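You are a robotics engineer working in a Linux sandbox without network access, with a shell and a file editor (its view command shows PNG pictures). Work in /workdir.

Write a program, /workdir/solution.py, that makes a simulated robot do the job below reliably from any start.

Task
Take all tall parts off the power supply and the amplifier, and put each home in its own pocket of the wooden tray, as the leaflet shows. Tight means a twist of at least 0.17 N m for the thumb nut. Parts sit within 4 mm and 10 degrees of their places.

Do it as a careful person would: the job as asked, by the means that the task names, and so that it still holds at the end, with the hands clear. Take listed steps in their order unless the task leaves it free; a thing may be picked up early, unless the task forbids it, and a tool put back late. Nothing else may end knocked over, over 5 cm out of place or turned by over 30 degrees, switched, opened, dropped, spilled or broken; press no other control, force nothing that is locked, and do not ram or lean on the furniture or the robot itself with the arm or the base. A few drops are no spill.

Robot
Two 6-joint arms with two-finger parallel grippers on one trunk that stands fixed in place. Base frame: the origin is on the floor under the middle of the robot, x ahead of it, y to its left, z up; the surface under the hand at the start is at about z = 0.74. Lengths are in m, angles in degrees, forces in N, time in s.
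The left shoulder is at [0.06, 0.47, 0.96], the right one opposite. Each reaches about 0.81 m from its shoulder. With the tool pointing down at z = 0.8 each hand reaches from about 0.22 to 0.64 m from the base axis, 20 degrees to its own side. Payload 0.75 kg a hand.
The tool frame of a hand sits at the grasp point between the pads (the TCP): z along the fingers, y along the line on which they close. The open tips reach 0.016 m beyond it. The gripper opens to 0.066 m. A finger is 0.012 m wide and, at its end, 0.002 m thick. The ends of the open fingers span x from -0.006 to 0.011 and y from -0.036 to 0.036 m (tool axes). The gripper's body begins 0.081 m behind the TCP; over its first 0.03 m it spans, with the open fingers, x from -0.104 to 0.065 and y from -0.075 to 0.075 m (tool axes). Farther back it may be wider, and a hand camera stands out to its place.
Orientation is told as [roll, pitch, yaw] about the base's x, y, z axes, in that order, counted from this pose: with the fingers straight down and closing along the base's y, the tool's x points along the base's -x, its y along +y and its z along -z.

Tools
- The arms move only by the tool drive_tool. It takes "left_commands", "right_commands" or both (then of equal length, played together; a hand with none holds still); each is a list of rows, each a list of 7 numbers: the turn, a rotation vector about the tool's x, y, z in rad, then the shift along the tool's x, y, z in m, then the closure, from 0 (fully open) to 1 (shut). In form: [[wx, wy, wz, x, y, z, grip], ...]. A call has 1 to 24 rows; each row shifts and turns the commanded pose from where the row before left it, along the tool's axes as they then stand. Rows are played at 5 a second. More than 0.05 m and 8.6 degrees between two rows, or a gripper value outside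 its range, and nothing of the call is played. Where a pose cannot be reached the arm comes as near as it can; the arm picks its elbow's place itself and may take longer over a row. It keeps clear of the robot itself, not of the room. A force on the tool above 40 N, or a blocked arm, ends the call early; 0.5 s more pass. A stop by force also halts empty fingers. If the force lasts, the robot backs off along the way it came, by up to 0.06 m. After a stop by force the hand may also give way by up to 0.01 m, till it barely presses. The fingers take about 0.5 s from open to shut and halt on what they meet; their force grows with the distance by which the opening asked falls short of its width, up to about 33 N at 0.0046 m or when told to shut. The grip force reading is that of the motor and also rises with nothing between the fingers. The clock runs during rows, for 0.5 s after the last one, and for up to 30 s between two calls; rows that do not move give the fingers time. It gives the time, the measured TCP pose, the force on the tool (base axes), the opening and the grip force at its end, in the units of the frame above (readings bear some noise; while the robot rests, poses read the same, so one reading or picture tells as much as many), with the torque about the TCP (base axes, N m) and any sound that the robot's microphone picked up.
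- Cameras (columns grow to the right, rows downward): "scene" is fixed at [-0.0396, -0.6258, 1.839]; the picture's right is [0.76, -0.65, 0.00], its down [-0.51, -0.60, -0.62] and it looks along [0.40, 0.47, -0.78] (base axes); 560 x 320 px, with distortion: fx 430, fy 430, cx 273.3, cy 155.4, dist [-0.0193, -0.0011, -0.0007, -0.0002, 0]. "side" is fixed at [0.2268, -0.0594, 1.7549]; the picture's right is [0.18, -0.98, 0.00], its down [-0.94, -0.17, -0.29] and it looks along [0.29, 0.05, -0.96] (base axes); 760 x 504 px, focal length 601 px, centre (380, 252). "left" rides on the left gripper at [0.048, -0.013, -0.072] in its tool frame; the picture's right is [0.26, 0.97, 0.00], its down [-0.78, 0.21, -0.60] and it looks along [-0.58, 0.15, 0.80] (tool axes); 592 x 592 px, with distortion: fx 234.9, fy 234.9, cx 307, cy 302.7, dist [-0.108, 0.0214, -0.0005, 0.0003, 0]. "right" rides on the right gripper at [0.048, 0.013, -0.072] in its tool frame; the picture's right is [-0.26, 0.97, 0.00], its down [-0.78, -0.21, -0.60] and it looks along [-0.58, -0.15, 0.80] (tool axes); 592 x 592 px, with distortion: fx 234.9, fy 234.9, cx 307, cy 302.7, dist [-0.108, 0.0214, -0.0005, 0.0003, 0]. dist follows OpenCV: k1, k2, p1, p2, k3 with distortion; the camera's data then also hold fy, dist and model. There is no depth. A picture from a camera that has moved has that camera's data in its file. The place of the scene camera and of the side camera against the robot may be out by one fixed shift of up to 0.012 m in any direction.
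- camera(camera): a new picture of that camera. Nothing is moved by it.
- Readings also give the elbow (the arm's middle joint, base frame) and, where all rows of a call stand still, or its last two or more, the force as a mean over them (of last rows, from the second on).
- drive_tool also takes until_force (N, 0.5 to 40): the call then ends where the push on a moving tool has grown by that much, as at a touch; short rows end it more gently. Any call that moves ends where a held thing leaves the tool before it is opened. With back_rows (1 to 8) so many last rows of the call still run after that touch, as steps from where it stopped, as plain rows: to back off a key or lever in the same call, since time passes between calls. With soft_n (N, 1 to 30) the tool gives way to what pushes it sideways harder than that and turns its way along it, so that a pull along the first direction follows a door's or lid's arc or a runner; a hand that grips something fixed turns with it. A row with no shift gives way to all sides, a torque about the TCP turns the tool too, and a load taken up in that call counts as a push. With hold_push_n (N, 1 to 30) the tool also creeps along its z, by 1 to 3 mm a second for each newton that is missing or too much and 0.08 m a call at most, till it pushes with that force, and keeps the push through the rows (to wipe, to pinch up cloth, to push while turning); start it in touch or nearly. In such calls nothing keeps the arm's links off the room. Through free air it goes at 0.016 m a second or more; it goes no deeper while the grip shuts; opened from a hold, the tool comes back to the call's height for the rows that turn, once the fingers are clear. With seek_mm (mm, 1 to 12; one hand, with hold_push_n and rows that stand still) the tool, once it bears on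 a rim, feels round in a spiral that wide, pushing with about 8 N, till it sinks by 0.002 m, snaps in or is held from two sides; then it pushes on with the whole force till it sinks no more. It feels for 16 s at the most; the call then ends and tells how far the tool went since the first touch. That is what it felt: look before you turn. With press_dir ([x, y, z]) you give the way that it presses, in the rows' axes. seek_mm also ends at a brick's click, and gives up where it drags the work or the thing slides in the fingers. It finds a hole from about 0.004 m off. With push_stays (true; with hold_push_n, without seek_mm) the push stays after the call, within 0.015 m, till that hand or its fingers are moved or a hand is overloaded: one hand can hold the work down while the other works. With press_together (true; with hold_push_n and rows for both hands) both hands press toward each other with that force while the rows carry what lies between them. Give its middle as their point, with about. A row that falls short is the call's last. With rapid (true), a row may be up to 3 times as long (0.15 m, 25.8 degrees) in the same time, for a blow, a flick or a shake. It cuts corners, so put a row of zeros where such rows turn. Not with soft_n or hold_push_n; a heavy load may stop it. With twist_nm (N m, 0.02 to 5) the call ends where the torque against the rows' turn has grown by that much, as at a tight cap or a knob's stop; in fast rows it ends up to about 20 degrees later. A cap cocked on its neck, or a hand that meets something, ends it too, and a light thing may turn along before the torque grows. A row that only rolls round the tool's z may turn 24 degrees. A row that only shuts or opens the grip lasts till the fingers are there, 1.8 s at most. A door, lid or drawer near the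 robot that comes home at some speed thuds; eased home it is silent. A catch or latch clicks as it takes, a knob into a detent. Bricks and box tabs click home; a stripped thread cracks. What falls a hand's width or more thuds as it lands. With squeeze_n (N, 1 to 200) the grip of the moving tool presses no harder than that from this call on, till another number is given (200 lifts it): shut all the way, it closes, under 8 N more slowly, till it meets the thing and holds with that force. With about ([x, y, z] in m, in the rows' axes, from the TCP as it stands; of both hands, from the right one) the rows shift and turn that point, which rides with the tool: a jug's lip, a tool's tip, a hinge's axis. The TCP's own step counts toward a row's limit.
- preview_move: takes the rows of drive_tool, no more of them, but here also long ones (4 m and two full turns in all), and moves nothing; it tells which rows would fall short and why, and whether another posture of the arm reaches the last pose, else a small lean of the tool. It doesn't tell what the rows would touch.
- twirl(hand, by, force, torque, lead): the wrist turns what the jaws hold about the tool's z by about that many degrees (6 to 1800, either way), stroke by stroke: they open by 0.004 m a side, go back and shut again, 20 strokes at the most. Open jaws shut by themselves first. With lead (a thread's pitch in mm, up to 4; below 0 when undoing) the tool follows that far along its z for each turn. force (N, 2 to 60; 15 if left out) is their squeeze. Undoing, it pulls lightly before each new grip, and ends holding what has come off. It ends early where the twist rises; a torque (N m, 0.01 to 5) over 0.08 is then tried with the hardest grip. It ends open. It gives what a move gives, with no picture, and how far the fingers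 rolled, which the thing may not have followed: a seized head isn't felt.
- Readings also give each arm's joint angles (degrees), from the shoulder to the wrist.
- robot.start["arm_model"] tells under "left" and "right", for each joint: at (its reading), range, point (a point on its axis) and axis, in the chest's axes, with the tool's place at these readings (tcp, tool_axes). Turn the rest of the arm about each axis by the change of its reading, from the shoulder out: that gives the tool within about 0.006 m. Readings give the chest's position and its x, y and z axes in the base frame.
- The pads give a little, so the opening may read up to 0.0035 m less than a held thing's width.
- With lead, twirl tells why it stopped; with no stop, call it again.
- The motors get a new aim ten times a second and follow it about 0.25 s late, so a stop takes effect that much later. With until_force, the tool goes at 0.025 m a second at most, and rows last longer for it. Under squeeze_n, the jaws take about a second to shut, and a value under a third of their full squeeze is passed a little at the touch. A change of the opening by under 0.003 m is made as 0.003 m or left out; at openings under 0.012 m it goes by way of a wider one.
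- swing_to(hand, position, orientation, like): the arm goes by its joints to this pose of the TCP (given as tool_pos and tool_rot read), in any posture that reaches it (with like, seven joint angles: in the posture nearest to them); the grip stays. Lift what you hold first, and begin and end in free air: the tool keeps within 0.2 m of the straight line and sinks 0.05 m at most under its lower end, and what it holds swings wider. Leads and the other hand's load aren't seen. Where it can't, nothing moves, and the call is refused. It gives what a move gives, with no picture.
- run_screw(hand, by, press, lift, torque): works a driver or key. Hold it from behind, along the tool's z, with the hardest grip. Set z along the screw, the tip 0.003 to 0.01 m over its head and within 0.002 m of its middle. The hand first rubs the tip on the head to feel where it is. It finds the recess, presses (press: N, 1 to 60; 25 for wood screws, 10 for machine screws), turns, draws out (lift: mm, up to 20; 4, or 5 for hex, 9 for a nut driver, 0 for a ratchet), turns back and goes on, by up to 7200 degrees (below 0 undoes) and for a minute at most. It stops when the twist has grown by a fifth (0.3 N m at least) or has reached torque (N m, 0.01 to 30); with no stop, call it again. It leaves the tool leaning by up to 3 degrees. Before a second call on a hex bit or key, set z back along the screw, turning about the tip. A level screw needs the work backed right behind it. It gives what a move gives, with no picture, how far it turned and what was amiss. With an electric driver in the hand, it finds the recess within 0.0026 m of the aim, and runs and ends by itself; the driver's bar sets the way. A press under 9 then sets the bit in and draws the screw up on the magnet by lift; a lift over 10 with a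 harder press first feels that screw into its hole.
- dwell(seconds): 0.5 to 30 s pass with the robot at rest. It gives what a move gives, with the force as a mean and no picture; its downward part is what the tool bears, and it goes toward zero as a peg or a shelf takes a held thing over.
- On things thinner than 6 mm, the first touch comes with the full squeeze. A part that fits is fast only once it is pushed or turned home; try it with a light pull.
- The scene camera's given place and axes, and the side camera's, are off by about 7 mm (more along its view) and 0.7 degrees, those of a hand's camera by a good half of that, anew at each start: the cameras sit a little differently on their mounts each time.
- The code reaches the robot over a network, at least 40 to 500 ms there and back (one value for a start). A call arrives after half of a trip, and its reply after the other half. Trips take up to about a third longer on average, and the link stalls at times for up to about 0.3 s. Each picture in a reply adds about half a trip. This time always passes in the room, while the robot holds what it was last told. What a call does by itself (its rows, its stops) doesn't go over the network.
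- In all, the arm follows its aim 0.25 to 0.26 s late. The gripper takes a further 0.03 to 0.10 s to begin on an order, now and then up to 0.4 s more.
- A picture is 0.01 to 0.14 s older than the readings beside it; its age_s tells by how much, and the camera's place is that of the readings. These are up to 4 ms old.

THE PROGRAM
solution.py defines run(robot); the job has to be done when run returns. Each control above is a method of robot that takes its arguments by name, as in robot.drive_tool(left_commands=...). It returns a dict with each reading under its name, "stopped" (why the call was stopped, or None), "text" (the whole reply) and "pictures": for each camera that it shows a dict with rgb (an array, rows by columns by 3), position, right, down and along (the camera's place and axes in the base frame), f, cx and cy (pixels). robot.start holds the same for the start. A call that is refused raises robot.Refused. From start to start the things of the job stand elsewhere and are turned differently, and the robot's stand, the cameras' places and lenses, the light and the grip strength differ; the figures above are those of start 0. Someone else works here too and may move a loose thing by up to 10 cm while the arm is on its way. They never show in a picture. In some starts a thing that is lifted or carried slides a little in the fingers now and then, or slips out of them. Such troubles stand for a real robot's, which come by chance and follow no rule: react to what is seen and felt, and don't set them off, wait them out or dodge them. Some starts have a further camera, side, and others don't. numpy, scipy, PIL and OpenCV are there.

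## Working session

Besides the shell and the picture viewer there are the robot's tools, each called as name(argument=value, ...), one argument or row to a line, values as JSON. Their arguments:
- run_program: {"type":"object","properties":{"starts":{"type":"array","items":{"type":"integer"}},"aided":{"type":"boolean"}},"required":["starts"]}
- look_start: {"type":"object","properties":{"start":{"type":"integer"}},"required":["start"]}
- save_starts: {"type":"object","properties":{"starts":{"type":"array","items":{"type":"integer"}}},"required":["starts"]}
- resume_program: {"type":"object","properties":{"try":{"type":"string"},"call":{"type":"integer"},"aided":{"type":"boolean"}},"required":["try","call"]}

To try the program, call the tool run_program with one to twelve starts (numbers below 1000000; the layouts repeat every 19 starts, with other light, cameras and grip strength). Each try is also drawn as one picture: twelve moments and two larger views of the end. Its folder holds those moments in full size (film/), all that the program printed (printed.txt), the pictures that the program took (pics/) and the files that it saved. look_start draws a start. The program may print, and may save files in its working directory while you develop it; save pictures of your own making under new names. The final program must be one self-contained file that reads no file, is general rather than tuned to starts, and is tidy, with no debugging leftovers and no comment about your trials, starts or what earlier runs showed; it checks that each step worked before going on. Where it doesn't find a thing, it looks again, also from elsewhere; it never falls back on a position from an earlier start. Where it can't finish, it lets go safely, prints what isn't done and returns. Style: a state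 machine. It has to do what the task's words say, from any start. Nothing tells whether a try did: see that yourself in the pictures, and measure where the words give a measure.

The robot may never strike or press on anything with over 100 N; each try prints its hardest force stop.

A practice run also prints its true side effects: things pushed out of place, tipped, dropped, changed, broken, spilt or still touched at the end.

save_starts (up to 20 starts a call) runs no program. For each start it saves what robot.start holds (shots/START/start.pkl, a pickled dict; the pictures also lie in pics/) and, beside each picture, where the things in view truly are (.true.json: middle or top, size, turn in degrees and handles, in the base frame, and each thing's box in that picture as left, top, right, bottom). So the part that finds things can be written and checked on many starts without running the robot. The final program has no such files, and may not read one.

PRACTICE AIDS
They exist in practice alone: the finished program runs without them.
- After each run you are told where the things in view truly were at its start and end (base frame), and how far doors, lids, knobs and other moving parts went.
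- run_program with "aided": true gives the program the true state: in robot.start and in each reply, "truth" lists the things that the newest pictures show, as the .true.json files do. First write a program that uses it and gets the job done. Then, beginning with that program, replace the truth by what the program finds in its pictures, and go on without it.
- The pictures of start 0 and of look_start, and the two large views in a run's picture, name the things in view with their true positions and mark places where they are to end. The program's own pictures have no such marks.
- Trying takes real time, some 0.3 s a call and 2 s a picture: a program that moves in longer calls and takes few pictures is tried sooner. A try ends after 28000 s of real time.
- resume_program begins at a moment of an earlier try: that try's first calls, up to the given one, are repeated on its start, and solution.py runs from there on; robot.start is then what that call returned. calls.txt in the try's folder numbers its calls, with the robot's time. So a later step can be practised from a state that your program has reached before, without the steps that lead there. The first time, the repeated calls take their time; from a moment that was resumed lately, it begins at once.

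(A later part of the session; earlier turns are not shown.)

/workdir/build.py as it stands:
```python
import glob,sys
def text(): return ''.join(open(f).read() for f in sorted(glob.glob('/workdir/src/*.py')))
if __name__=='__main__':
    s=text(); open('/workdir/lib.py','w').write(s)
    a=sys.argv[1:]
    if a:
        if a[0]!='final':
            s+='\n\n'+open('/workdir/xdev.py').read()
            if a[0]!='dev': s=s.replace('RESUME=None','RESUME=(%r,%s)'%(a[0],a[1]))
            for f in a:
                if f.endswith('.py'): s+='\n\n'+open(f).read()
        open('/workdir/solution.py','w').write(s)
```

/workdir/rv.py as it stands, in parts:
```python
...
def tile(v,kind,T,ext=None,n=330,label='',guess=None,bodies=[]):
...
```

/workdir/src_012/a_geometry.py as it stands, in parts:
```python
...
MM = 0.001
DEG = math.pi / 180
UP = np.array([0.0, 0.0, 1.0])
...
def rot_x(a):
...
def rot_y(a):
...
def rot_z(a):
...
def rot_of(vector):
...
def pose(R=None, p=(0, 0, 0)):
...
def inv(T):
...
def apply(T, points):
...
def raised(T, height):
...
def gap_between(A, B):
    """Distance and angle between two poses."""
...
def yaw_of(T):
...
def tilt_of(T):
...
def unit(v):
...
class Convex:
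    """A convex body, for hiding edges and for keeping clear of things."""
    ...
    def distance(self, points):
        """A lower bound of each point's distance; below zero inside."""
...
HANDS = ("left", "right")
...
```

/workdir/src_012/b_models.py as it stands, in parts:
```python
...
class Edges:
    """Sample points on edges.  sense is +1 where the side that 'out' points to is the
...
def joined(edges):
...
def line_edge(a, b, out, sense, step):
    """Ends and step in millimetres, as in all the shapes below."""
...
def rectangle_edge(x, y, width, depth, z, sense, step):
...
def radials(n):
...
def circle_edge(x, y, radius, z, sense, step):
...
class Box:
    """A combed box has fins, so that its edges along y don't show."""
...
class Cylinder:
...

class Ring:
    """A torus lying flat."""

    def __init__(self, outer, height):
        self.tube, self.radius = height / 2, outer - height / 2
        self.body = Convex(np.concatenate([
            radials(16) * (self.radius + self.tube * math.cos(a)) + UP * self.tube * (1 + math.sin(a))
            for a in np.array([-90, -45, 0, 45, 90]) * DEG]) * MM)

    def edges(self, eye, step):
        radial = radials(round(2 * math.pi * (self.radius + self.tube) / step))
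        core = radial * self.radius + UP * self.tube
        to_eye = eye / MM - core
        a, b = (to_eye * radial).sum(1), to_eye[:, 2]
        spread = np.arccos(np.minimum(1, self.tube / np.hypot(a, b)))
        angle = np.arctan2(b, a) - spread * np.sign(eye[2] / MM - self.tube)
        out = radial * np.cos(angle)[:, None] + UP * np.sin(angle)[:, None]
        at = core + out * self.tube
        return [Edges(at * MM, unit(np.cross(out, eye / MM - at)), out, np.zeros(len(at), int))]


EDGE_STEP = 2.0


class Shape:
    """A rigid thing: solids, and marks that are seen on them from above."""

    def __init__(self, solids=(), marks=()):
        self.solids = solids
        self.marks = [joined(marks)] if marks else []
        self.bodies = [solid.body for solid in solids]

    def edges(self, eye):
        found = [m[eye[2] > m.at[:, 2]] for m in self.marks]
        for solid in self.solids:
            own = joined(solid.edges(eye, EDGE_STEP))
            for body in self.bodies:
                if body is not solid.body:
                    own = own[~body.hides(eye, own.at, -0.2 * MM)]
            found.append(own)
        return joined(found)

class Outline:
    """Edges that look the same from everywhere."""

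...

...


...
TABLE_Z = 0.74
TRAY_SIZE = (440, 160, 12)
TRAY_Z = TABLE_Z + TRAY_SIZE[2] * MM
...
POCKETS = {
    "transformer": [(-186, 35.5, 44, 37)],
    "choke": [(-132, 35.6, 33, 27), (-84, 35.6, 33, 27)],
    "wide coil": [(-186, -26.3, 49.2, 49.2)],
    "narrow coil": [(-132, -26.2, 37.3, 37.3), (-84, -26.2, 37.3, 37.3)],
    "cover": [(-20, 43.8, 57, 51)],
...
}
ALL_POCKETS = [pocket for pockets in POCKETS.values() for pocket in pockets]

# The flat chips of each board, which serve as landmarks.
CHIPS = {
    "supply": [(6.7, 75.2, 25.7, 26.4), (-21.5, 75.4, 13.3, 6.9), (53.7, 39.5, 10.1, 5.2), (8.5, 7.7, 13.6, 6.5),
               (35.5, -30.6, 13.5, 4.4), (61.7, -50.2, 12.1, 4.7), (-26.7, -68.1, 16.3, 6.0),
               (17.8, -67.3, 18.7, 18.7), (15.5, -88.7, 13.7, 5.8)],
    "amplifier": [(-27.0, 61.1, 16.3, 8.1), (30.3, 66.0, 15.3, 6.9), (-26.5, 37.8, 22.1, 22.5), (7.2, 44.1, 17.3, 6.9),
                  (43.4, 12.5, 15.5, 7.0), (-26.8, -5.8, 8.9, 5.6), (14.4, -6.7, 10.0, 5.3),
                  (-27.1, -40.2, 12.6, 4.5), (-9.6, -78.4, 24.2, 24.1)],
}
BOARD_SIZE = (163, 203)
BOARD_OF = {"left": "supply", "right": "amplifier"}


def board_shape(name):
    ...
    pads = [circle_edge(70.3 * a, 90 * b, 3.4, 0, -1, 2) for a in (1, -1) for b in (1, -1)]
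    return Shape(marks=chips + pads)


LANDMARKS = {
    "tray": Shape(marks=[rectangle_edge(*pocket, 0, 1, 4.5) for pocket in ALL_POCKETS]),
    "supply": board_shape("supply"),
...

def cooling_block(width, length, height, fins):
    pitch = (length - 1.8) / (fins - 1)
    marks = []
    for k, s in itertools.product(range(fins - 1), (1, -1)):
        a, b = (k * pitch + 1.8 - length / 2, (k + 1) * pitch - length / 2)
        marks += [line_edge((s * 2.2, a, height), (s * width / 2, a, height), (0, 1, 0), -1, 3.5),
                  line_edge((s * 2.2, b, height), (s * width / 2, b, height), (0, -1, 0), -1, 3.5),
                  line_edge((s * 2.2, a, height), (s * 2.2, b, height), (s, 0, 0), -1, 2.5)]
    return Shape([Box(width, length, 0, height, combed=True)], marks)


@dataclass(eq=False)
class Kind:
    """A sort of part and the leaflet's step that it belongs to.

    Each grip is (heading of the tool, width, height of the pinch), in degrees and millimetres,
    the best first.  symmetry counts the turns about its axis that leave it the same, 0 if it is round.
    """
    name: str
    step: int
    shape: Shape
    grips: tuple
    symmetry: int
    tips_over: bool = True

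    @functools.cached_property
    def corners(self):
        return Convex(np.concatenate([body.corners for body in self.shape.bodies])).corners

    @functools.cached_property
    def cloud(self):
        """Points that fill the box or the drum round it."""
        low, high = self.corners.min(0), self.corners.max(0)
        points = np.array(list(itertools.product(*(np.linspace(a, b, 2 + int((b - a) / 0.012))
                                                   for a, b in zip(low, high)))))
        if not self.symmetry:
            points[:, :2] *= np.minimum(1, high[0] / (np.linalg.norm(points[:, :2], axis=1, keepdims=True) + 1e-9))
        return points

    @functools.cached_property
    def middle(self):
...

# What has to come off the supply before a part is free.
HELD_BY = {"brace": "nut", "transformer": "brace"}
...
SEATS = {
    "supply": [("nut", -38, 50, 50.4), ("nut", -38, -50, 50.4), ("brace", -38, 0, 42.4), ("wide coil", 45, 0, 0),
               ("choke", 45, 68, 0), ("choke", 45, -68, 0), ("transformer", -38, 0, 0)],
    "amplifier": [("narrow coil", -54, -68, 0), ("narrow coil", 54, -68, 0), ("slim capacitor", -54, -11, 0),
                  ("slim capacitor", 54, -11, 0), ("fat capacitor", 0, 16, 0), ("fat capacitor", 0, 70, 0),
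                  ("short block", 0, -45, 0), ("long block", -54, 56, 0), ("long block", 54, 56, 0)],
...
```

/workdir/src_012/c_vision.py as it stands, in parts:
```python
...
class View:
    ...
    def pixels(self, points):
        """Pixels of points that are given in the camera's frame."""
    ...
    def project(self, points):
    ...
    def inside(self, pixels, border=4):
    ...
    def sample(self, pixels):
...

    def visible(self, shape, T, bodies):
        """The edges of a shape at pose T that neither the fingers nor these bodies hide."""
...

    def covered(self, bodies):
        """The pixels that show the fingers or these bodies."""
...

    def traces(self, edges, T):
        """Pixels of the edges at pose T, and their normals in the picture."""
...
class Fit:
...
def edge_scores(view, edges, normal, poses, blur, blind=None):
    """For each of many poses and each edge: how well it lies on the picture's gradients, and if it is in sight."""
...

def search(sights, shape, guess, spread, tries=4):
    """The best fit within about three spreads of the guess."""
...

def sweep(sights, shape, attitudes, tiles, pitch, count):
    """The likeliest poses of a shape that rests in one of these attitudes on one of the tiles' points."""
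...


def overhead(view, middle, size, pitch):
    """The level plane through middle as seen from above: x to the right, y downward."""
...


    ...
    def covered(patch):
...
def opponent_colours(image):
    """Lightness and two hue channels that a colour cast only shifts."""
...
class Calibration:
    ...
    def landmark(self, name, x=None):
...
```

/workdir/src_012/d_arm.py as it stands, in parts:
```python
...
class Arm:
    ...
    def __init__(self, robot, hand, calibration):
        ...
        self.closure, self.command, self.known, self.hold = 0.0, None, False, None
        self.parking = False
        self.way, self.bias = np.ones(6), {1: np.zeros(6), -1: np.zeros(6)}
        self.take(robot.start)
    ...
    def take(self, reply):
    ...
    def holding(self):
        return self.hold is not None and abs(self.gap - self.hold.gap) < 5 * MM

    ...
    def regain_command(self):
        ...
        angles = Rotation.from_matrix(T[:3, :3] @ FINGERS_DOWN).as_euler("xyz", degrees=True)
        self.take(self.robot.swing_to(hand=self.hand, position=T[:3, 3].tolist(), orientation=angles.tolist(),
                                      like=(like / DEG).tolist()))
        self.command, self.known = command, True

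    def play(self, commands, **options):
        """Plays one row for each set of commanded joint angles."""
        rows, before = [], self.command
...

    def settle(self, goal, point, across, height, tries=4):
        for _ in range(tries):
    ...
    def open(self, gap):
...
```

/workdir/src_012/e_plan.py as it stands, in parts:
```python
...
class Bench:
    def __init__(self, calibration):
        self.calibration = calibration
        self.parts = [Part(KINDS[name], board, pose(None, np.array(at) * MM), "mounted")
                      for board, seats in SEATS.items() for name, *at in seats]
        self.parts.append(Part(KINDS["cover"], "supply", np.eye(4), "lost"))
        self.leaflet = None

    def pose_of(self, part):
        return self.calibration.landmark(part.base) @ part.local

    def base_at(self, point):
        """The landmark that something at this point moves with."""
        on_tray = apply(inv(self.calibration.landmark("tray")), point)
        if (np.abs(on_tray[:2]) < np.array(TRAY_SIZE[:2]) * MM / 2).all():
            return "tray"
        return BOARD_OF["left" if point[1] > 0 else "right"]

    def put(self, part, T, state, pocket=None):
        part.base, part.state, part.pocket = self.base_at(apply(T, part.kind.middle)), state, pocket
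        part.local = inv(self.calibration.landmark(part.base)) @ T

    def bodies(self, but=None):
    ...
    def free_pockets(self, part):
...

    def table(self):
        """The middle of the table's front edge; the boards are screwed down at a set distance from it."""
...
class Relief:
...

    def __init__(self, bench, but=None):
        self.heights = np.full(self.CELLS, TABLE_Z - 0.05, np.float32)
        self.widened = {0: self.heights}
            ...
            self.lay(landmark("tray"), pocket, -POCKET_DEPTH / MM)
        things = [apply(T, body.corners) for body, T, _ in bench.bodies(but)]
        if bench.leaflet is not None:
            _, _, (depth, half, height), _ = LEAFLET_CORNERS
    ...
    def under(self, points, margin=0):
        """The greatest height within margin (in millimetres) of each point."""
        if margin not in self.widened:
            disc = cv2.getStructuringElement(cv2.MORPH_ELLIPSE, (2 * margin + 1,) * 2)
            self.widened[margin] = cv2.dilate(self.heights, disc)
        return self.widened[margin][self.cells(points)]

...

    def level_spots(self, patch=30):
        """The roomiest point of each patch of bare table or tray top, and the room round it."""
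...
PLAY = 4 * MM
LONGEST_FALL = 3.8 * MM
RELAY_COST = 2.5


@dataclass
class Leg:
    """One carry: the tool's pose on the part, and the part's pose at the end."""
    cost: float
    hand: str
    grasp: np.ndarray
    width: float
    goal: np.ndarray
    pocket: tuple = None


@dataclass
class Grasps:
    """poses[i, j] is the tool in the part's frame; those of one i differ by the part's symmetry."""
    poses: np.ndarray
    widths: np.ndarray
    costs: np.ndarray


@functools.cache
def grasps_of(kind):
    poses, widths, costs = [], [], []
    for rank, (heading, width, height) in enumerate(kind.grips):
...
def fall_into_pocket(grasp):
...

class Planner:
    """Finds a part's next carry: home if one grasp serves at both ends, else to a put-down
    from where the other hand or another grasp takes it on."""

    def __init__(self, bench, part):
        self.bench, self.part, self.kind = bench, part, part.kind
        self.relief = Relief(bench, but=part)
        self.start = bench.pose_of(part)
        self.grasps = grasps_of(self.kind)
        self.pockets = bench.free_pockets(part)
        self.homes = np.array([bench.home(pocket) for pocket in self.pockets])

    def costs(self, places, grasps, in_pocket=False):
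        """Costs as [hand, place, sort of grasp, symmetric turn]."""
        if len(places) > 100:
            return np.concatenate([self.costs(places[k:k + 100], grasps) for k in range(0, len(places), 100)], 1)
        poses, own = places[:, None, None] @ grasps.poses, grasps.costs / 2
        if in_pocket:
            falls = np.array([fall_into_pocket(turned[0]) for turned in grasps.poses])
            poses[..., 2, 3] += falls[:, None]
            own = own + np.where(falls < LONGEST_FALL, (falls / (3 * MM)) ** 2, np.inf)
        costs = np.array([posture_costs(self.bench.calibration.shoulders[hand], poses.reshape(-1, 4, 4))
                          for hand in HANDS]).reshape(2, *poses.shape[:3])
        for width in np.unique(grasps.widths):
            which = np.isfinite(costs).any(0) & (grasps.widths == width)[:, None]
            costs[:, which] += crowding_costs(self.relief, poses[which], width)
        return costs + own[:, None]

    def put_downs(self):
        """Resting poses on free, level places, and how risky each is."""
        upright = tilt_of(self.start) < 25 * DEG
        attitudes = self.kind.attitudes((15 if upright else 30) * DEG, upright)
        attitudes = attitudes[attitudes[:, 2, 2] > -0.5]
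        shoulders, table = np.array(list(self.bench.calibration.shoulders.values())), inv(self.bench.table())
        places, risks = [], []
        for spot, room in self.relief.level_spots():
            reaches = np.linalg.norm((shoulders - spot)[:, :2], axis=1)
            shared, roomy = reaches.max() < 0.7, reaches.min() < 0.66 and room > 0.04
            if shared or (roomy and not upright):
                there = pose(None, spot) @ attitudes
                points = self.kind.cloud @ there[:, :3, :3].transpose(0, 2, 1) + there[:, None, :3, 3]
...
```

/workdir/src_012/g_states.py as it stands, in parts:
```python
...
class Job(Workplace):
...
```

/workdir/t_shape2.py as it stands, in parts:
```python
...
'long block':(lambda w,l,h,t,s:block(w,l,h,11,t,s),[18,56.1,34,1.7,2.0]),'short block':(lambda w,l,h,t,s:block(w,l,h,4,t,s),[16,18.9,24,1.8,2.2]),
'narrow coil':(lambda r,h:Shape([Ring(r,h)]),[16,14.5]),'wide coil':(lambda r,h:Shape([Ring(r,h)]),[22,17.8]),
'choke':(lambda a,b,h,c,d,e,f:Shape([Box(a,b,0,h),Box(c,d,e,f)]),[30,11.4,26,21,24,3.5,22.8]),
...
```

View /workdir/v/long.png

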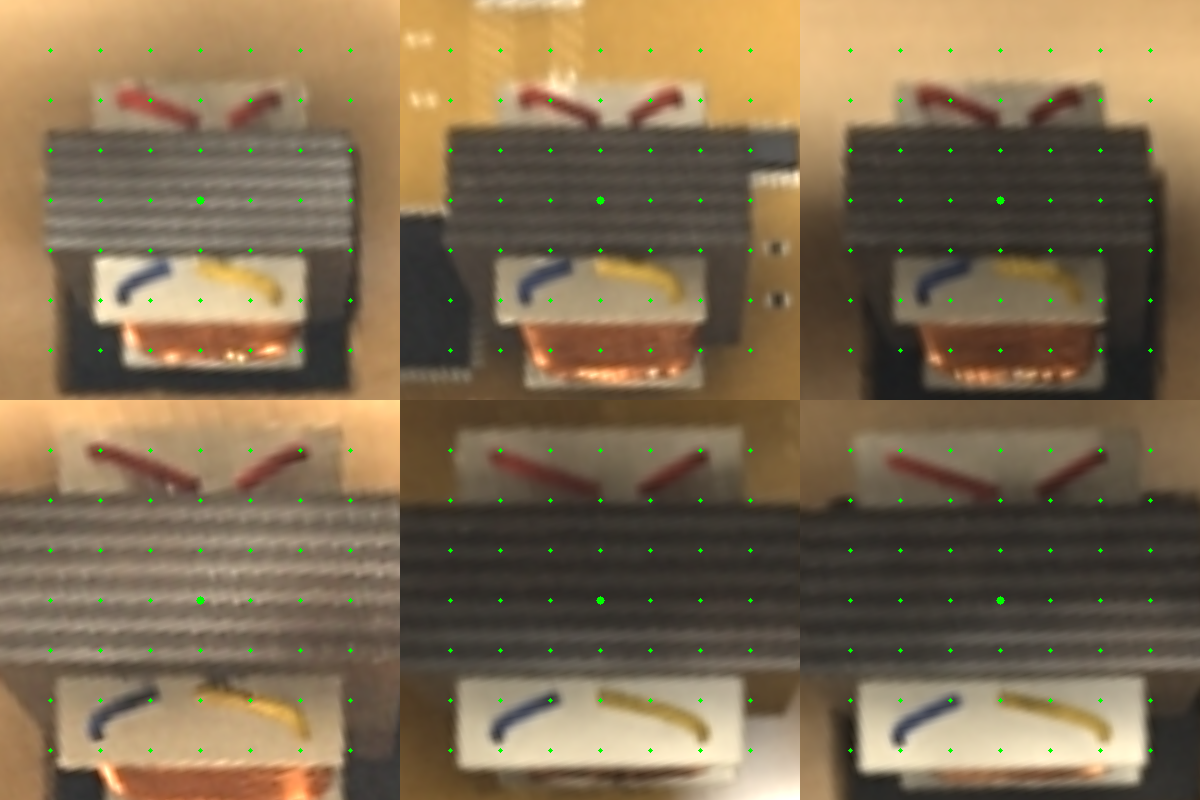

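```bash
cd /workdir && python3 - <<'E'
import re
s=open('src/b_models.py').read()
def sub(a,b,cnt=1):
    global s
    assert s.count(a)>=1,a
    s=s.replace(a,b) if cnt==0 else s.replace(a,b,cnt)
i=s.index('class Ring:'); j=s.index('class Outline:')
s=s[:i]+'''class Ring:
    """A torus that lies flat; its tube is oval."""

    def __init__(self, outer, inner, height):
        self.radius, self.tube = (outer + inner) / 2, (outer - inner) / 2
        self.middle, self.stretch = UP * height / 2, np.array([1, 1, height / 2 / self.tube])
        self.body = Convex(np.concatenate([
            radials(16) * (self.radius + self.tube * math.cos(a)) + self.middle * (1 + math.sin(a))
            for a in np.array([-90, -45, 0, 45, 90]) * DEG]) * MM)

    def edges(self, eye, step):
        found, eye_rounded = [], (eye / MM - self.middle) / self.stretch
        for side in (1, -1) if abs(unit(eye / MM - self.middle)[2]) > 0.75 else (1,):
            radial = radials(round(2 * math.pi * (self.radius + side * self.tube) / step))
            a, b = radial @ eye_rounded - self.radius, eye_rounded[2]
            angle = np.arctan2(b, a) - side * np.sign(b) * np.arccos(np.minimum(1, self.tube / np.hypot(a, b)))
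            out = radial * np.cos(angle)[:, None] + UP * np.sin(angle)[:, None]
            at, out = (radial * self.radius + out * self.tube) * self.stretch + self.middle, unit(out / self.stretch)
            found.append(Edges(at * MM, unit(np.cross(out, eye / MM - at)), out, np.zeros(len(at), int)))
        return found


EDGE_STEP = 2.0


class Shape:
    """A rigid thing: solids, and marks that are seen on them from above and from below."""

    def __init__(self, solids=(), above=(), below=()):
        self.solids = solids
        self.marks = [(joined(marks), side) for marks, side in ((above, 1), (below, -1)) if marks]
        self.bodies = [solid.body for solid in solids]

    def edges(self, eye):
        found = [marks[(eye[2] - marks.at[:, 2]) * side > 0] for marks, side in self.marks]
        for solid in self.solids:
            own = joined(solid.edges(eye, EDGE_STEP))
            for body in self.bodies:
                if body is not solid.body:
                    own = own[~body.hides(eye, own.at, -0.2 * MM)]
            found.append(own)
        return joined(found)


'''+s[j:]
sub('''ALL_POCKETS = [pocket for pockets in POCKETS.values() for pocket in pockets]
''','''ALL_POCKETS = [pocket for pockets in POCKETS.values() for pocket in pockets]


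class TrayTop:
    """Hides what lies behind a pocket's rim."""

    @staticmethod
    def hides(eye, points, margin):
        crossing = (points + (eye - points) * points[:, 2:] / (points[:, 2:] - eye[2]))[:, :2] / MM
        pockets = np.array(ALL_POCKETS)
        through = (np.abs(crossing[:, None] - pockets[:, :2]) < pockets[:, 2:] / 2).all(2).any(1)
        sunk = (points[:, 2] < -margin) & (points[:, 2] > TABLE_Z - TRAY_Z - 2 * MM)
        return sunk & ~through & (np.abs(crossing) < np.array(TRAY_SIZE[:2]) / 2).all(1)

''')
sub('''    "amplifier": [(-27.0, 61.1, 16.3, 8.1), (30.3, 66.0, 15.3, 6.9), (-26.5, 37.8, 22.1, 22.5), (7.2, 44.1, 17.3, 6.9),
                  (43.4, 12.5, 15.5, 7.0), (-26.8, -5.8, 8.9, 5.6), (14.4, -6.7, 10.0, 5.3),
                  (-27.1, -40.2, 12.6, 4.5), (-9.6, -78.4, 24.2, 24.1)],''',
'''    "amplifier": [(-27.0, 60.5, 16.3, 8.1), (30.3, 65.4, 15.3, 6.9), (-26.5, 37.2, 22.1, 22.5), (7.2, 43.5, 17.3, 6.9),
                  (43.4, 11.9, 15.5, 7.0), (-26.8, -6.4, 8.9, 5.6), (14.4, -7.3, 10.0, 5.3),
                  (-27.1, -40.8, 12.6, 4.5), (-9.6, -79.0, 24.2, 24.1)],''')
sub('Shape(marks=chips + pads)','Shape(above=chips + pads)')
sub('Shape(marks=[rect','Shape(above=[rect')
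i=s.index('def cooling_block'); j=s.index('# What has to come off the supply')
s=s[:i]+'''def cooling_block(width, length, height, fins):
    fin, spine = 1.9, 2.0
    pitch = (length - fin) / (fins - 1)

    def comb(z):
        for k, s in itertools.product(range(fins - 1), (1, -1)):
            a, b = k * pitch + fin - length / 2, (k + 1) * pitch - length / 2
            yield line_edge((s * spine, a, z), (s * width / 2, a, z), (0, 1, 0), -1, 3.5)
            yield line_edge((s * spine, b, z), (s * width / 2, b, z), (0, -1, 0), -1, 3.5)
            yield line_edge((s * spine, a, z), (s * spine, b, z), (s, 0, 0), -1, 2.5)

    return Shape([Box(width, length, 0, height, combed=True)], list(comb(height)))


def capacitor(radius, height, vent):
    return Shape([Cylinder(radius, 0.6, height - 0.9)], [circle_edge(0, 0, vent, height + 0.2, -1, 1.5)])


def leads(width, depth, z):
    """Points and colours on the top of a bobbin: red leads at +y, a blue and a yellow one at -y, cream round them."""
    runs = (((-0.33, 0.4), (-0.1, 0.325), 1.3, (150, 50, 45)), ((0.2, 0.33), (0.34, 0.395), 1.3, (150, 50, 45)),
            ((-0.34, -0.37), (-0.19, -0.31), 1.3, (60, 70, 110)), ((0.04, -0.3), (0.32, -0.37), 1.3, (200, 170, 70)),
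            ((-0.15, 0.45), (0.15, 0.45), 0, (190, 180, 150)), ((-0.2, -0.44), (0.2, -0.44), 0, (190, 180, 150)))
    points = [(x * width, y * depth, z + rise) for a, b, rise, _ in runs for x, y in np.linspace(a, b, 4)]
    return np.array(points) * MM, np.repeat([run[3] for run in runs], 4, 0)


@dataclass(eq=False)
class Kind:
    """A sort of part and the leaflet's step that it belongs to.

    Each grip is (heading of the tool, width, height of the pinch), in degrees and millimetres, the best first.
    symmetry counts the turns about its axis that leave it the same, 0 if it is round.  A reversible part
    is the same upside down.  Where only colours tell its sides apart, paint holds these.
    clarity is the share of its edges that a picture usually shows.
    """
    name: str
    step: int
    shape: Shape
    grips: tuple
    symmetry: int
    clarity: float
    reversible: bool = False
    paint: tuple = None

    @functools.cached_property
    def corners(self):
        return Convex(np.concatenate([body.corners for body in self.shape.bodies])).corners

    @functools.cached_property
    def cloud(self):
        """Points all over it."""
        points = []
        for body in self.shape.bodies:
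            grid = np.array(list(itertools.product(*(np.linspace(a, b, 2 + int((b - a) / 0.009))
                                                     for a, b in zip(body.corners.min(0), body.corners.max(0))))))
            points += [body.corners, grid[body.distance(grid) < 1e-6]]
        return np.unique(np.concatenate(points).round(5), axis=0)

    @functools.cached_property
    def middle(self):
        return UP * self.corners[:, 2].max() / 2

    @functools.cached_property
    def radius(self):
        return np.linalg.norm(self.corners - self.middle, axis=1).max()

    @functools.cached_property
    def turns(self):
        count = self.symmetry or 24
        return np.array([pose(rot_z(2 * math.pi * k / count)) for k in range(count)])

    def turned(self, T, R):
        """The pose turned about the part's middle and the base's axes."""
        return pose(R @ T[:3, :3], apply(T, self.middle) - R @ T[:3, :3] @ self.middle)

    def sides(self, by_outline=False):
        """The rotations in which it rests on a level floor, each with its symmetry about the vertical."""
        quarter = math.pi / 2
        symmetry = 2 if by_outline and self.paint else self.symmetry
        sides = [(np.eye(3), symmetry)]
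        if not self.reversible and not (by_outline and self.paint):
            sides += [(rot_y(math.pi), symmetry)]
        if not self.reversible or by_outline:
            tipped = [rot_y(quarter), rot_x(quarter), rot_y(-quarter), rot_x(-quarter)][:(1, 4, 2)[symmetry]]
            sides += [(R, 2 if self.reversible or (by_outline and self.paint) else 1) for R in tipped]
        return sides

    def attitudes(self, step, sides):
        """Poses in which it rests on one of these sides, with its middle over the origin."""
        found = []
        for side, symmetry in sides:
            for yaw in np.arange(0, 2 * math.pi / symmetry - 1e-6, step) if symmetry else [0]:
                R = rot_z(yaw) @ side
                found.append(pose(R, -np.r_[(R @ self.middle)[:2], (self.corners @ R[2]).min()]))
        return np.array(found)

    def levelled(self, T):
        """The pose turned onto the nearest side."""
        if self.symmetry:
            k = np.abs(T[2, :3]).argmax()
            up = T[:3, k] * np.sign(T[2, k])
        else:
            up = T[:3, 2] * np.sign(T[2, 2]) if abs(T[2, 2]) > 0.7 else unit(UP - T[:3, 2] * T[2, 2])
        return self.turned(T, rot_of(unit(np.cross(up, UP)) * math.acos(min(1.0, up[2]))))


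# Within each step the low parts come first, since tall neighbours get in the hand's way.
KINDS = {kind.name: kind for kind in (
    Kind("nut", 2, Shape([Cylinder(7.5, 0, 8.6), Cylinder(12.4, 8.6, 17.5)], [circle_edge(0, 0, 3.2, 17.5, 1, 1.5)],
                         [circle_edge(0, 0, 3.2, 0, 1, 1.5)]), ((0, 25, 13), (0, 25, 10)), 0, 0.6),
    Kind("brace", 2, Shape([Box(18, 120, 0, 8)], [circle_edge(0, y, 3.6, 8, 0, 1.5) for y in (49.7, -49.7)]),
         ((90, 18, 6.5), (90, 18, 8)), 2, 0.6, reversible=True),
    Kind("cover", 2, Shape([Box(53, 47, 0, 43.4)], [rectangle_edge(x, y, 2.4, 12, 43.4, 1, 2.8)
                                                    for x in (-21, -14, 14, 21) for y in (-12, 12)]),
         ((0, 48, 30), (90, 54, 30)), 2, 0.7),
    Kind("narrow coil", 3, Shape([Ring(16, 3.6, 14.1)]), ((0, 33, 8),), 0, 0.45, reversible=True),
    Kind("wide coil", 3, Shape([Ring(22, 5.2, 17.8)]), ((0, 45, 9.5),), 0, 0.45, reversible=True),
    Kind("choke", 3, Shape([Box(29.9, 11.6, 0, 25.9), Box(21, 24.2, 4, 22.6)]), ((90, 30, 16), (0, 24, 16)),
         1, 0.6, paint=leads(21, 24.2, 22.6)),
    Kind("transformer", 3, Shape([Box(40.8, 16.2, 0, 34.1), Box(28.6, 34.1, 4.5, 29.5)]), ((90, 41, 21), (0, 34, 21)),
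         1, 0.6, paint=leads(28.6, 34.1, 29.5)),
    Kind("short block", 4, cooling_block(16, 20.2, 24, 4), ((90, 16, 16), (0, 20, 16)), 2, 0.6),
    Kind("slim capacitor", 4, capacitor(6.5, 25, 4.9), ((0, 13, 17),), 0, 0.6),
    Kind("long block", 4, cooling_block(18, 56.4, 34.1, 11), ((90, 18, 24), (0, 56, 24)), 2, 0.6),
    Kind("fat capacitor", 4, capacitor(11, 36, 8.2), ((0, 22, 25),), 0, 0.6),
)}

'''+s[j:]
open('src/b_models.py','w').write(s)
E
python3 build.py
sed -i "s/'narrow coil':(lambda r,h:Shape(\[Ring(r,h)\]),\[16,14.5\]),'wide coil':(lambda r,h:Shape(\[Ring(r,h)\]),\[22,17.8\])/'narrow coil':(lambda r,i,h:Shape([Ring(r,i,h)]),[16,3.6,14.1]),'wide coil':(lambda r,i,h:Shape([Ring(r,i,h)]),[22,5.2,17.8])/" t_shape2.py; python3 t_shape2.py "narrow coil" "wide coil"
```

```text
narrow coil 15 0.48->0.48 [16.0, 3.6, 13.8]
   seat dev [[0.5, 0.7], [0.8, -0.1], [0.4, 0.7], [0.4, -0.3]]
wide coil 6 0.41->0.43 [21.9, 5.3, 18.3]
   seat dev [[-0.1, 0.0], [0.3, -0.0]]
```

```bash
cd /workdir && python3 - <<'E'
def edit(path):
    global s,P
    P=path; s=open(path).read()
def sub(a,b):
    global s
    assert s.count(a)==1,(s.count(a),a)
    s=s.replace(a,b)
def cut(a,b,new):
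    global s
    i=s.index(a); j=s.index(b,i) if b else len(s)
    s=s[:i]+new+s[j:]
def save(): open(P,'w').write(s)

edit('src/b_models.py')
sub('Ring(16, 3.6, 14.1)','Ring(16, 3.6, 13.9)'); sub('Ring(22, 5.2, 17.8)','Ring(21.9, 5.3, 18)')
save()

edit('src/c_vision.py')
cut('    def visible(self','    def covered','''    def shows(self, points, bodies):
        """Which points are in the picture and hidden neither by the fingers nor by these bodies."""
        in_camera = apply(inv(self.pose), points)
        shown = (in_camera[:, 2] > 0.02) & self.inside(self.pixels(in_camera))
        for body, place, margin in self.fingers + bodies:
            back = inv(place)
            shown[shown] = ~body.hides(apply(back, self.pose[:3, 3]), apply(back, points[shown]), margin)
        return shown

    def visible(self, shape, T, bodies):
        edges = shape.edges(apply(inv(T), self.pose[:3, 3]))
        return edges[self.shows(apply(T, edges.at), bodies)]

''')
sub('def search(sights','def best_fit(sights')
cut('def sweep(','def overhead','''def sweep(sights, kind, groups, pitch, count):
    """The likeliest poses of a part; the poses of each group lie near each other and are turned alike."""
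    blinds = [view.covered(bodies) for view, bodies in sights]
    found = []
    for poses in groups:
        T, total, seen = poses.mean(0), np.zeros(len(poses)), np.full(len(poses), 60.0)
        for (view, _), blind in zip(sights, blinds):
            if view.inside(view.project(T[:3, 3]), -30):
                edges = kind.shape.edges(apply(inv(T), view.pose[:3, 3]))
                edges = edges[::math.ceil(len(edges) / 90)]
                blur = max(1.0, round(1.2 * view.focal[0] * pitch / gap_between(T, view.pose)[0]) / 2)
                scores, in_sight = edge_scores(view, edges, view.traces(edges, T)[1], poses, blur, blind)
                total, seen = total + scores.sum(1), seen + in_sight.sum(1)
        found.append(((total / seen).max(), poses[(total / seen).argmax()]))
    best = []
    for _, T in sorted(found, key=lambda entry: -entry[0]):
        if len(best) < count and all(np.greater(kind.apart(T, other), (3 * pitch, 25 * DEG)).any() for other in best):
            best.append(T)
    return best


def paint_score(sights, kind, T):
    """Above zero as far as the part's colours are seen where this pose puts them, below zero as far as not."""
    points, colours = kind.paint
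    points, own, score = apply(T, points), [(body, T, -0.3 * MM) for body in kind.shape.bodies], 0.0
    for view, bodies in sights:
        shown = view.shows(points, bodies + own)
        if shown.sum() >= 8 and unit(view.pose[:3, 3] - points.mean(0)) @ T[:3, 2] > 0.3:
            seen, painted = (np.concatenate(opponent_colours(image)[1:]) for image in
                             (view.sample(view.project(points[None, shown])), colours[None, shown]))
            painted -= painted.mean(1, keepdims=True)
            score += np.sum((seen - 0.2 * painted) * painted)
    return score


def right_way_round(sights, kind, T):
    """Of the poses that have the same outline, the one that the part's colours speak for; else this one."""
    if kind.reversible and T[2, 2] < 0:
        return kind.turned(T, rot_of(T[:3, 1] * math.pi))
    if not kind.paint:
        return T
    others = [kind.turned(T, rot_of(axis * math.pi)) for axis in T[:3, :3].T]
    scores = [paint_score(sights, kind, T) + 0.1] + [paint_score(sights, kind, other) for other in others]
    return ([T] + others)[np.argmax(scores)]


''')
save()

edit('src/b_models.py')
sub('''    def sides(self, by_outline=False):''','''    def apart(self, A, B):
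        """The distance between the middles of two poses, and the least angle that its symmetry leaves."""
        cosine = A[:3, 2] @ B[:3, 2]
        if self.symmetry:
            cosine = (np.sum(A[:3, :3] @ self.turns[:, :3, :3] * B[:3, :3], (1, 2)).max() - 1) / 2
        return np.linalg.norm(apply(A, self.middle) - apply(B, self.middle)), math.acos(np.clip(cosine, -1, 1))

    def sides(self, by_outline=False):''')
save()

edit('src/d_arm.py')
sub("        self.parking = False\n","")
sub("return self.hold is not None and abs(self.gap - self.hold.gap) < 5 * MM","return self.hold is not None and self.gap > 3 * MM")
sub('''        self.take(self.robot.swing_to(hand=self.hand, position=T[:3, 3].tolist(), orientation=angles.tolist(),
                                      like=(like / DEG).tolist()))
        self.command, self.known = command, True
''','''        self.command, self.known = command, True
        self.take(self.robot.swing_to(hand=self.hand, position=T[:3, 3].tolist(), orientation=angles.tolist(),
                                      like=(like / DEG).tolist()))
''')
sub("    def settle(self, goal, point, across, height, tries=4):","    def settle(self, goal, point, across, height, tries):\n        \"\"\"Aims again till the point is this near to where it should be.\"\"\"")
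sub('''    def pose_of(self, part):
        return self.calibration.landmark(part.base) @ part.local

    def base_at(self, point):
        """The landmark that something at this point moves with."""
        on_tray = apply(inv(self.calibration.landmark("tray")), point)
        if (np.abs(on_tray[:2]) < np.array(TRAY_SIZE[:2]) * MM / 2).all():
            return "tray"
        return BOARD_OF["left" if point[1] > 0 else "right"]

    def put(self, part, T, state, pocket=None):
        part.base, part.state, part.pocket = self.base_at(apply(T, part.kind.middle)), state, pocket
        part.local = inv(self.calibration.landmark(part.base)) @ T
''','''    def pose_at(self, place):
        return self.calibration.landmark(place.base) @ place.local

    def pose_of(self, part):
        return self.pose_at(part.place)

    def place(self, kind, T):
        """A pose, tied to the tray if it lies on that, else to the nearer board."""
        middle = apply(T, kind.middle)
        on_tray = np.abs(apply(inv(self.calibration.landmark("tray")), middle)[:2]) < np.array(TRAY_SIZE[:2]) * MM / 2
        base = "tray" if on_tray.all() else BOARD_OF["left" if middle[1] > 0 else "right"]
        return Place(base, inv(self.calibration.landmark(base)) @ T)

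    def put(self, part, T, state, pocket=None):
        part.place, part.state, part.pocket = self.place(part.kind, T), state, pocket
''')
sub('''@dataclass(eq=False)
class Part:
    """A part, placed against a landmark.  It is 'mounted', 'loose', 'held', 'lost' or 'home'."""
    kind: Kind
    base: str
    local: np.ndarray
    state: str
    pocket: tuple = None
    tries: int = 0
''','''@dataclass
class Place:
    """A pose against a landmark."""
    base: str
    local: np.ndarray


@dataclass(eq=False)
class Part:
    """Its state is 'mounted', 'loose', 'held', 'lost' or 'home'."""
    kind: Kind
    place: Place
    state: str
    pocket: tuple = None
    tries: int = 0

    def lose(self):
        self.state, self.pocket = "lost", None
''')
sub('Part(KINDS[name], board, pose(None, np.array(at) * MM), "mounted")','Part(KINDS[name], Place(board, pose(None, np.array(at) * MM)), "mounted")')
sub('Part(KINDS["cover"], "supply", np.eye(4), "lost")','Part(KINDS["cover"], Place("supply", np.eye(4)), "lost")')
sub('''    def table(self):''','''    def pocket_at(self, part, T):
        """The free pocket that the part sits in at this pose, if any."""
        for pocket in self.free_pockets(part):
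            home = self.home(pocket)
            distance, angle = part.kind.apart(T, home)
            if distance < 3.6 * MM and angle < 9.5 * DEG and tilt_of(T) < 6 * DEG and T[2, 3] < home[2, 3] + 2.8 * MM:
                return pocket
        return None

    def seats(self, kind):
        return [self.calibration.landmark(board) @ pose(None, np.array(at) * MM)
                for board, seats in SEATS.items() for name, *at in seats if name == kind.name]

    def on_stud(self, part, T):
        return part.kind.name == "nut" and any(part.kind.apart(T, raised(seat, rise * MM))[0] < 3.5 * MM
                                               for seat in self.seats(part.kind) for rise in (0, 3, 6))

    def table(self):''')
sub('''    def __init__(self, bench, but=None):
        self.heights''','''    def __init__(self, bench, but=None, bare=False):
        self.heights''')
sub("things = [apply(T, body.corners) for body, T, _ in bench.bodies(but)]","things = [] if bare else [apply(T, body.corners) for body, T, _ in bench.bodies(but)]")
sub("if bench.leaflet is not None:","if bench.leaflet is not None and not bare:")
sub('''        """The greatest height within margin (in millimetres) of each point."""
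        if margin not in self.widened:
            disc = cv2.getStructuringElement(cv2.MORPH_ELLIPSE, (2 * margin + 1,) * 2)
            self.widened[margin] = cv2.dilate(self.heights, disc)
''','''        """The greatest height within margin (in millimetres) of each point; for a margin below zero, the least."""
        if margin not in self.widened:
            disc = cv2.getStructuringElement(cv2.MORPH_ELLIPSE, (2 * abs(margin) + 1,) * 2)
            self.widened[margin] = (cv2.dilate if margin > 0 else cv2.erode)(self.heights, disc)
''')
sub('''    def level_spots(self''','''    def resting_poses(self, kind, attitudes, tiles, step, leaning):
        """Groups of poses in which a part comes to rest over the tiles' points: level, or else leaning on something."""
        angles = np.arange(1, 5) * min(step, 12 * DEG)
        tilts = [np.eye(3)] + [rot_of(axis * angle) for angle in angles for axis in radials(8) @ rot_z(math.pi / 8)]
        cloud = np.r_[kind.corners, kind.cloud[::math.ceil(len(kind.cloud) / 50)]] - kind.middle
        for attitude, points in itertools.product(attitudes, tiles):
            turns = rot_z(yaw_of(attitude)) @ np.array(tilts) @ rot_z(-yaw_of(attitude)) @ attitude[:3, :3]
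            spread = (cloud @ turns.transpose(0, 2, 1))[:, None].astype(np.float32)
            middles = (self.under(points[:, None].astype(np.float32) + spread, -2) - spread[..., 2]).max(2)
            middles[0] -= 0.5 * MM
            lowest = middles.argmin(0)
            for k in np.unique(lowest[lowest > 0] if leaning else lowest[lowest == 0]):
                chosen = (lowest == k) & (middles[k] > TABLE_Z)
                poses = np.tile(pose(turns[k], -turns[k] @ kind.middle), (chosen.sum(), 1, 1))
                poses[:, :3, 3] += np.c_[points[chosen, :2], middles[k, chosen]]
                if len(poses):
                    yield poses

    def level_spots(self''')
save()

edit('src/e_plan.py')
cut('LONGEST_FALL =','@dataclass\nclass Grasps','''RELAY_COST = 2.5


@dataclass
class Stance:
    """A pose near the part's own that the closing fingers may take it for, given against its own;
    how much wider they open for that, and what it costs."""
    offset: np.ndarray
    wider: float
    cost: float


@dataclass
class Leg:
    """One carry: the tool's pose on the part, and the part's place at the end."""
    cost: float
    hand: str
    stance: Stance
    grasp: np.ndarray
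    width: float
    goal: Place
    pocket: tuple


''')
cut('class Planner:',None,'''class Planner:
    """Finds a part's next carry: home if one grasp serves at both ends, else to a put-down
    from where the other hand or another grasp takes it on."""

    def __init__(self, bench, part):
        self.bench, self.part, self.kind = bench, part, part.kind
        self.relief = Relief(bench, but=part)
        self.start = bench.pose_of(part)
        self.grasps = grasps_of(self.kind)
        self.pockets = bench.free_pockets(part)
        self.homes = np.array([bench.home(pocket) for pocket in self.pockets])

    def costs(self, places, grasps, longest_fall=None, wider=0):
        """Costs as [hand, place, sort of grasp, symmetric turn]; with longest_fall, the places are pockets."""
        if len(places) > 100:
            return np.concatenate([self.costs(places[k:k + 100], grasps) for k in range(0, len(places), 100)], 1)
        poses, own = places[:, None, None] @ grasps.poses, grasps.costs / 2
        if longest_fall:
            falls = np.array([fall_into_pocket(turned[0]) for turned in grasps.poses])
            poses[..., 2, 3] += falls[:, None]
            own = own + np.where(falls < longest_fall, (falls / (3 * MM)) ** 2, np.inf)
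        costs = np.array([posture_costs(self.bench.calibration.shoulders[hand], poses.reshape(-1, 4, 4))
                          for hand in HANDS]).reshape(2, *poses.shape[:3])
        for width in np.unique(grasps.widths):
            which = np.isfinite(costs).any(0) & (grasps.widths == width)[:, None]
            costs[:, which] += crowding_costs(self.relief, poses[which], width + wider)
        return costs + own[:, None]

    def stances(self):
        """A loose part may be gripped higher up, and as if it lay level or a little turned."""
        if self.part.state == "mounted":
            return [Stance(np.eye(4), 0, 0)]
        level = self.kind.levelled(self.start)
        poses = [self.start] + [self.kind.turned(level, rot_z(skew * DEG)) for skew in (0, 10, -10, 20, -20)]
        stances = []
        for T, rise in itertools.product(poses, (0, 2, 4)):
            angle = gap_between(T, self.start)[1]
            stances.append(Stance(inv(self.start) @ raised(T, rise * MM), 0.025 * angle,
                                  (angle / (9 * DEG)) ** 2 + (rise / 2) ** 2))
        return stances

    def put_downs(self, thorough):
        """Resting poses on free, level places, and how risky each is.  Unless the search is thorough,
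        they are upright and where both hands reach."""
        attitudes = self.kind.attitudes((30 if thorough else 15) * DEG, self.kind.sides()[:None if thorough else 1])
        attitudes = attitudes[attitudes[:, 2, 2] > -0.5]
        shoulders, table = np.array(list(self.bench.calibration.shoulders.values())), inv(self.bench.table())
        places, risks = [], []
        for spot, room in self.relief.level_spots(45 if thorough else 30):
            reaches = np.linalg.norm((shoulders - spot)[:, :2], axis=1)
            if reaches.max() < 0.7 or (thorough and reaches.min() < 0.66 and room > 0.035):
                there = pose(None, spot) @ attitudes
                points = self.kind.cloud @ there[:, :3, :3].transpose(0, 2, 1) + there[:, None, :3, 3]
                level = ((self.relief.under(points, 4) < spot[2] + 1e-4)
                         & (self.relief.under(points) > spot[2] - 1e-4)).all(1)
                edge = apply(table, points)[..., 0].min(1)
                rolls = (there[:, 2, 2] < 0.5) & (not self.kind.symmetry)
                risk = (np.maximum(1 - edge / 0.015, 0) + (0.5 + 4 * rolls) * np.exp(-edge / 0.04)
                        + (0.2 + rolls) * (spot[2] > TABLE_Z + MM) + 1.0 * (there[:, 2, 2] < 0.5)
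                        + 0.4 * (self.relief.under(points, 8) > spot[2] + MM).any(1))
                places += list(there[level & (edge > 3 * MM)])
                risks += list(risk[level & (edge > 3 * MM)])
        return np.array(places).reshape(-1, 4, 4), np.array(risks)

    def relays(self, thorough):
        """The put-downs, and the cost of getting home from each."""
        places, risks = self.put_downs(thorough)
        each = self.costs(places, self.grasps).min(3)
        holding = direct = self.costs(self.homes, self.grasps, 3.8 * MM).min((1, 3))
        for _ in range(4):
            onward = (each + holding[:, None]).min((0, 2)) + risks + RELAY_COST
            holding = np.minimum(direct, (each + onward[:, None]).min(1, initial=np.inf))
        return places[np.isfinite(onward)], onward[np.isfinite(onward)]

    def cheapest(self, grasps, stances, pick, places, there, onward, pockets=None):
        """pick holds the costs of taking the part, as [hand, stance, sort of grasp, symmetric turn]."""
        total = pick.min((1, 3))[:, None] + there.min(3) + onward[:, None]
        h, k, i = np.unravel_index(total.argmin(), total.shape)
        s, j = np.unravel_index(pick[h, :, i].argmin(), pick[h, :, i].shape)
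        goal = places[k] @ grasps.poses[i, there[h, k, i].argmin()] @ inv(grasps.poses[i, j])
        return Leg(total[h, k, i], HANDS[h], stances[s], grasps.poses[i, j], grasps.widths[i],
                   self.bench.place(self.kind, goal), pockets and pockets[k])

    def plan(self, arm=None, width=None, home=True):
        """The best leg; with an arm, the best one for the way in which that holds the part."""
        if arm:
            grasps = Grasps(self.kind.turns[None] @ arm.hold.grasp, np.array([width]), np.zeros(1))
            stances, pick = [Stance(np.eye(4), 0, 0)], np.full((2, 1, *grasps.poses.shape[:2]), np.inf)
            pick[HANDS.index(arm.hand), 0, 0, 0] = 0
        else:
            grasps, stances = self.grasps, self.stances()
            pick = np.concatenate([self.costs((self.start @ stance.offset)[None], grasps, wider=stance.wider)
                                   + stance.cost for stance in stances], 1)
            if self.kind.name == "nut" and self.part.state == "mounted":
                pick[:, :, (grasps.poses[:, 0, 2, 2] > -0.999) | (grasps.costs > 0)] = np.inf
        at_home = self.costs(self.homes, grasps, (6.5 if arm else 3.8) * MM)
        leg = self.cheapest(grasps, stances, pick, self.homes, at_home, np.array([0 if home else np.inf]), self.pockets)
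        for thorough, enough in ((False, RELAY_COST + 1), (True, 8 * RELAY_COST)):
            if leg.cost > pick.min() + enough or (np.isfinite(pick.min()) and np.isinf(leg.cost)):
                places, onward = self.relays(thorough)
                if len(places):
                    relay = self.cheapest(grasps, stances, pick, places, self.costs(places, grasps), onward)
                    leg = min(leg, relay, key=lambda option: option.cost)
        return leg
''')
save()
E
```

```text
Traceback (most recent call last):
  File "<stdin>", line 105, in <module>
  File "<stdin>", line 6, in sub
AssertionError: (0, '    def pose_of(self, part):\n        return self.calibration.landmark(part.base) @ part.local\n\n    def base_at(self, point):\n        """The landmark that something at this point moves with."""\n        on_tray = apply(inv(self.calibration.landmark("tray")), point)\n        if (np.abs(on_tray[:2]) < np.array(TRAY_SIZE[:2]) * MM / 2).all():\n            return "tray"\n        return BOARD_OF["left" if point[1] > 0 else "right"]\n\n    def put(self, part, T, state, pocket=None):\n        part.base, part.state, part.pocket = self.base_at(apply(T, part.kind.middle)), state, pocket\n        part.local = inv(self.calibration.landmark(part.base)) @ T\n')
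```

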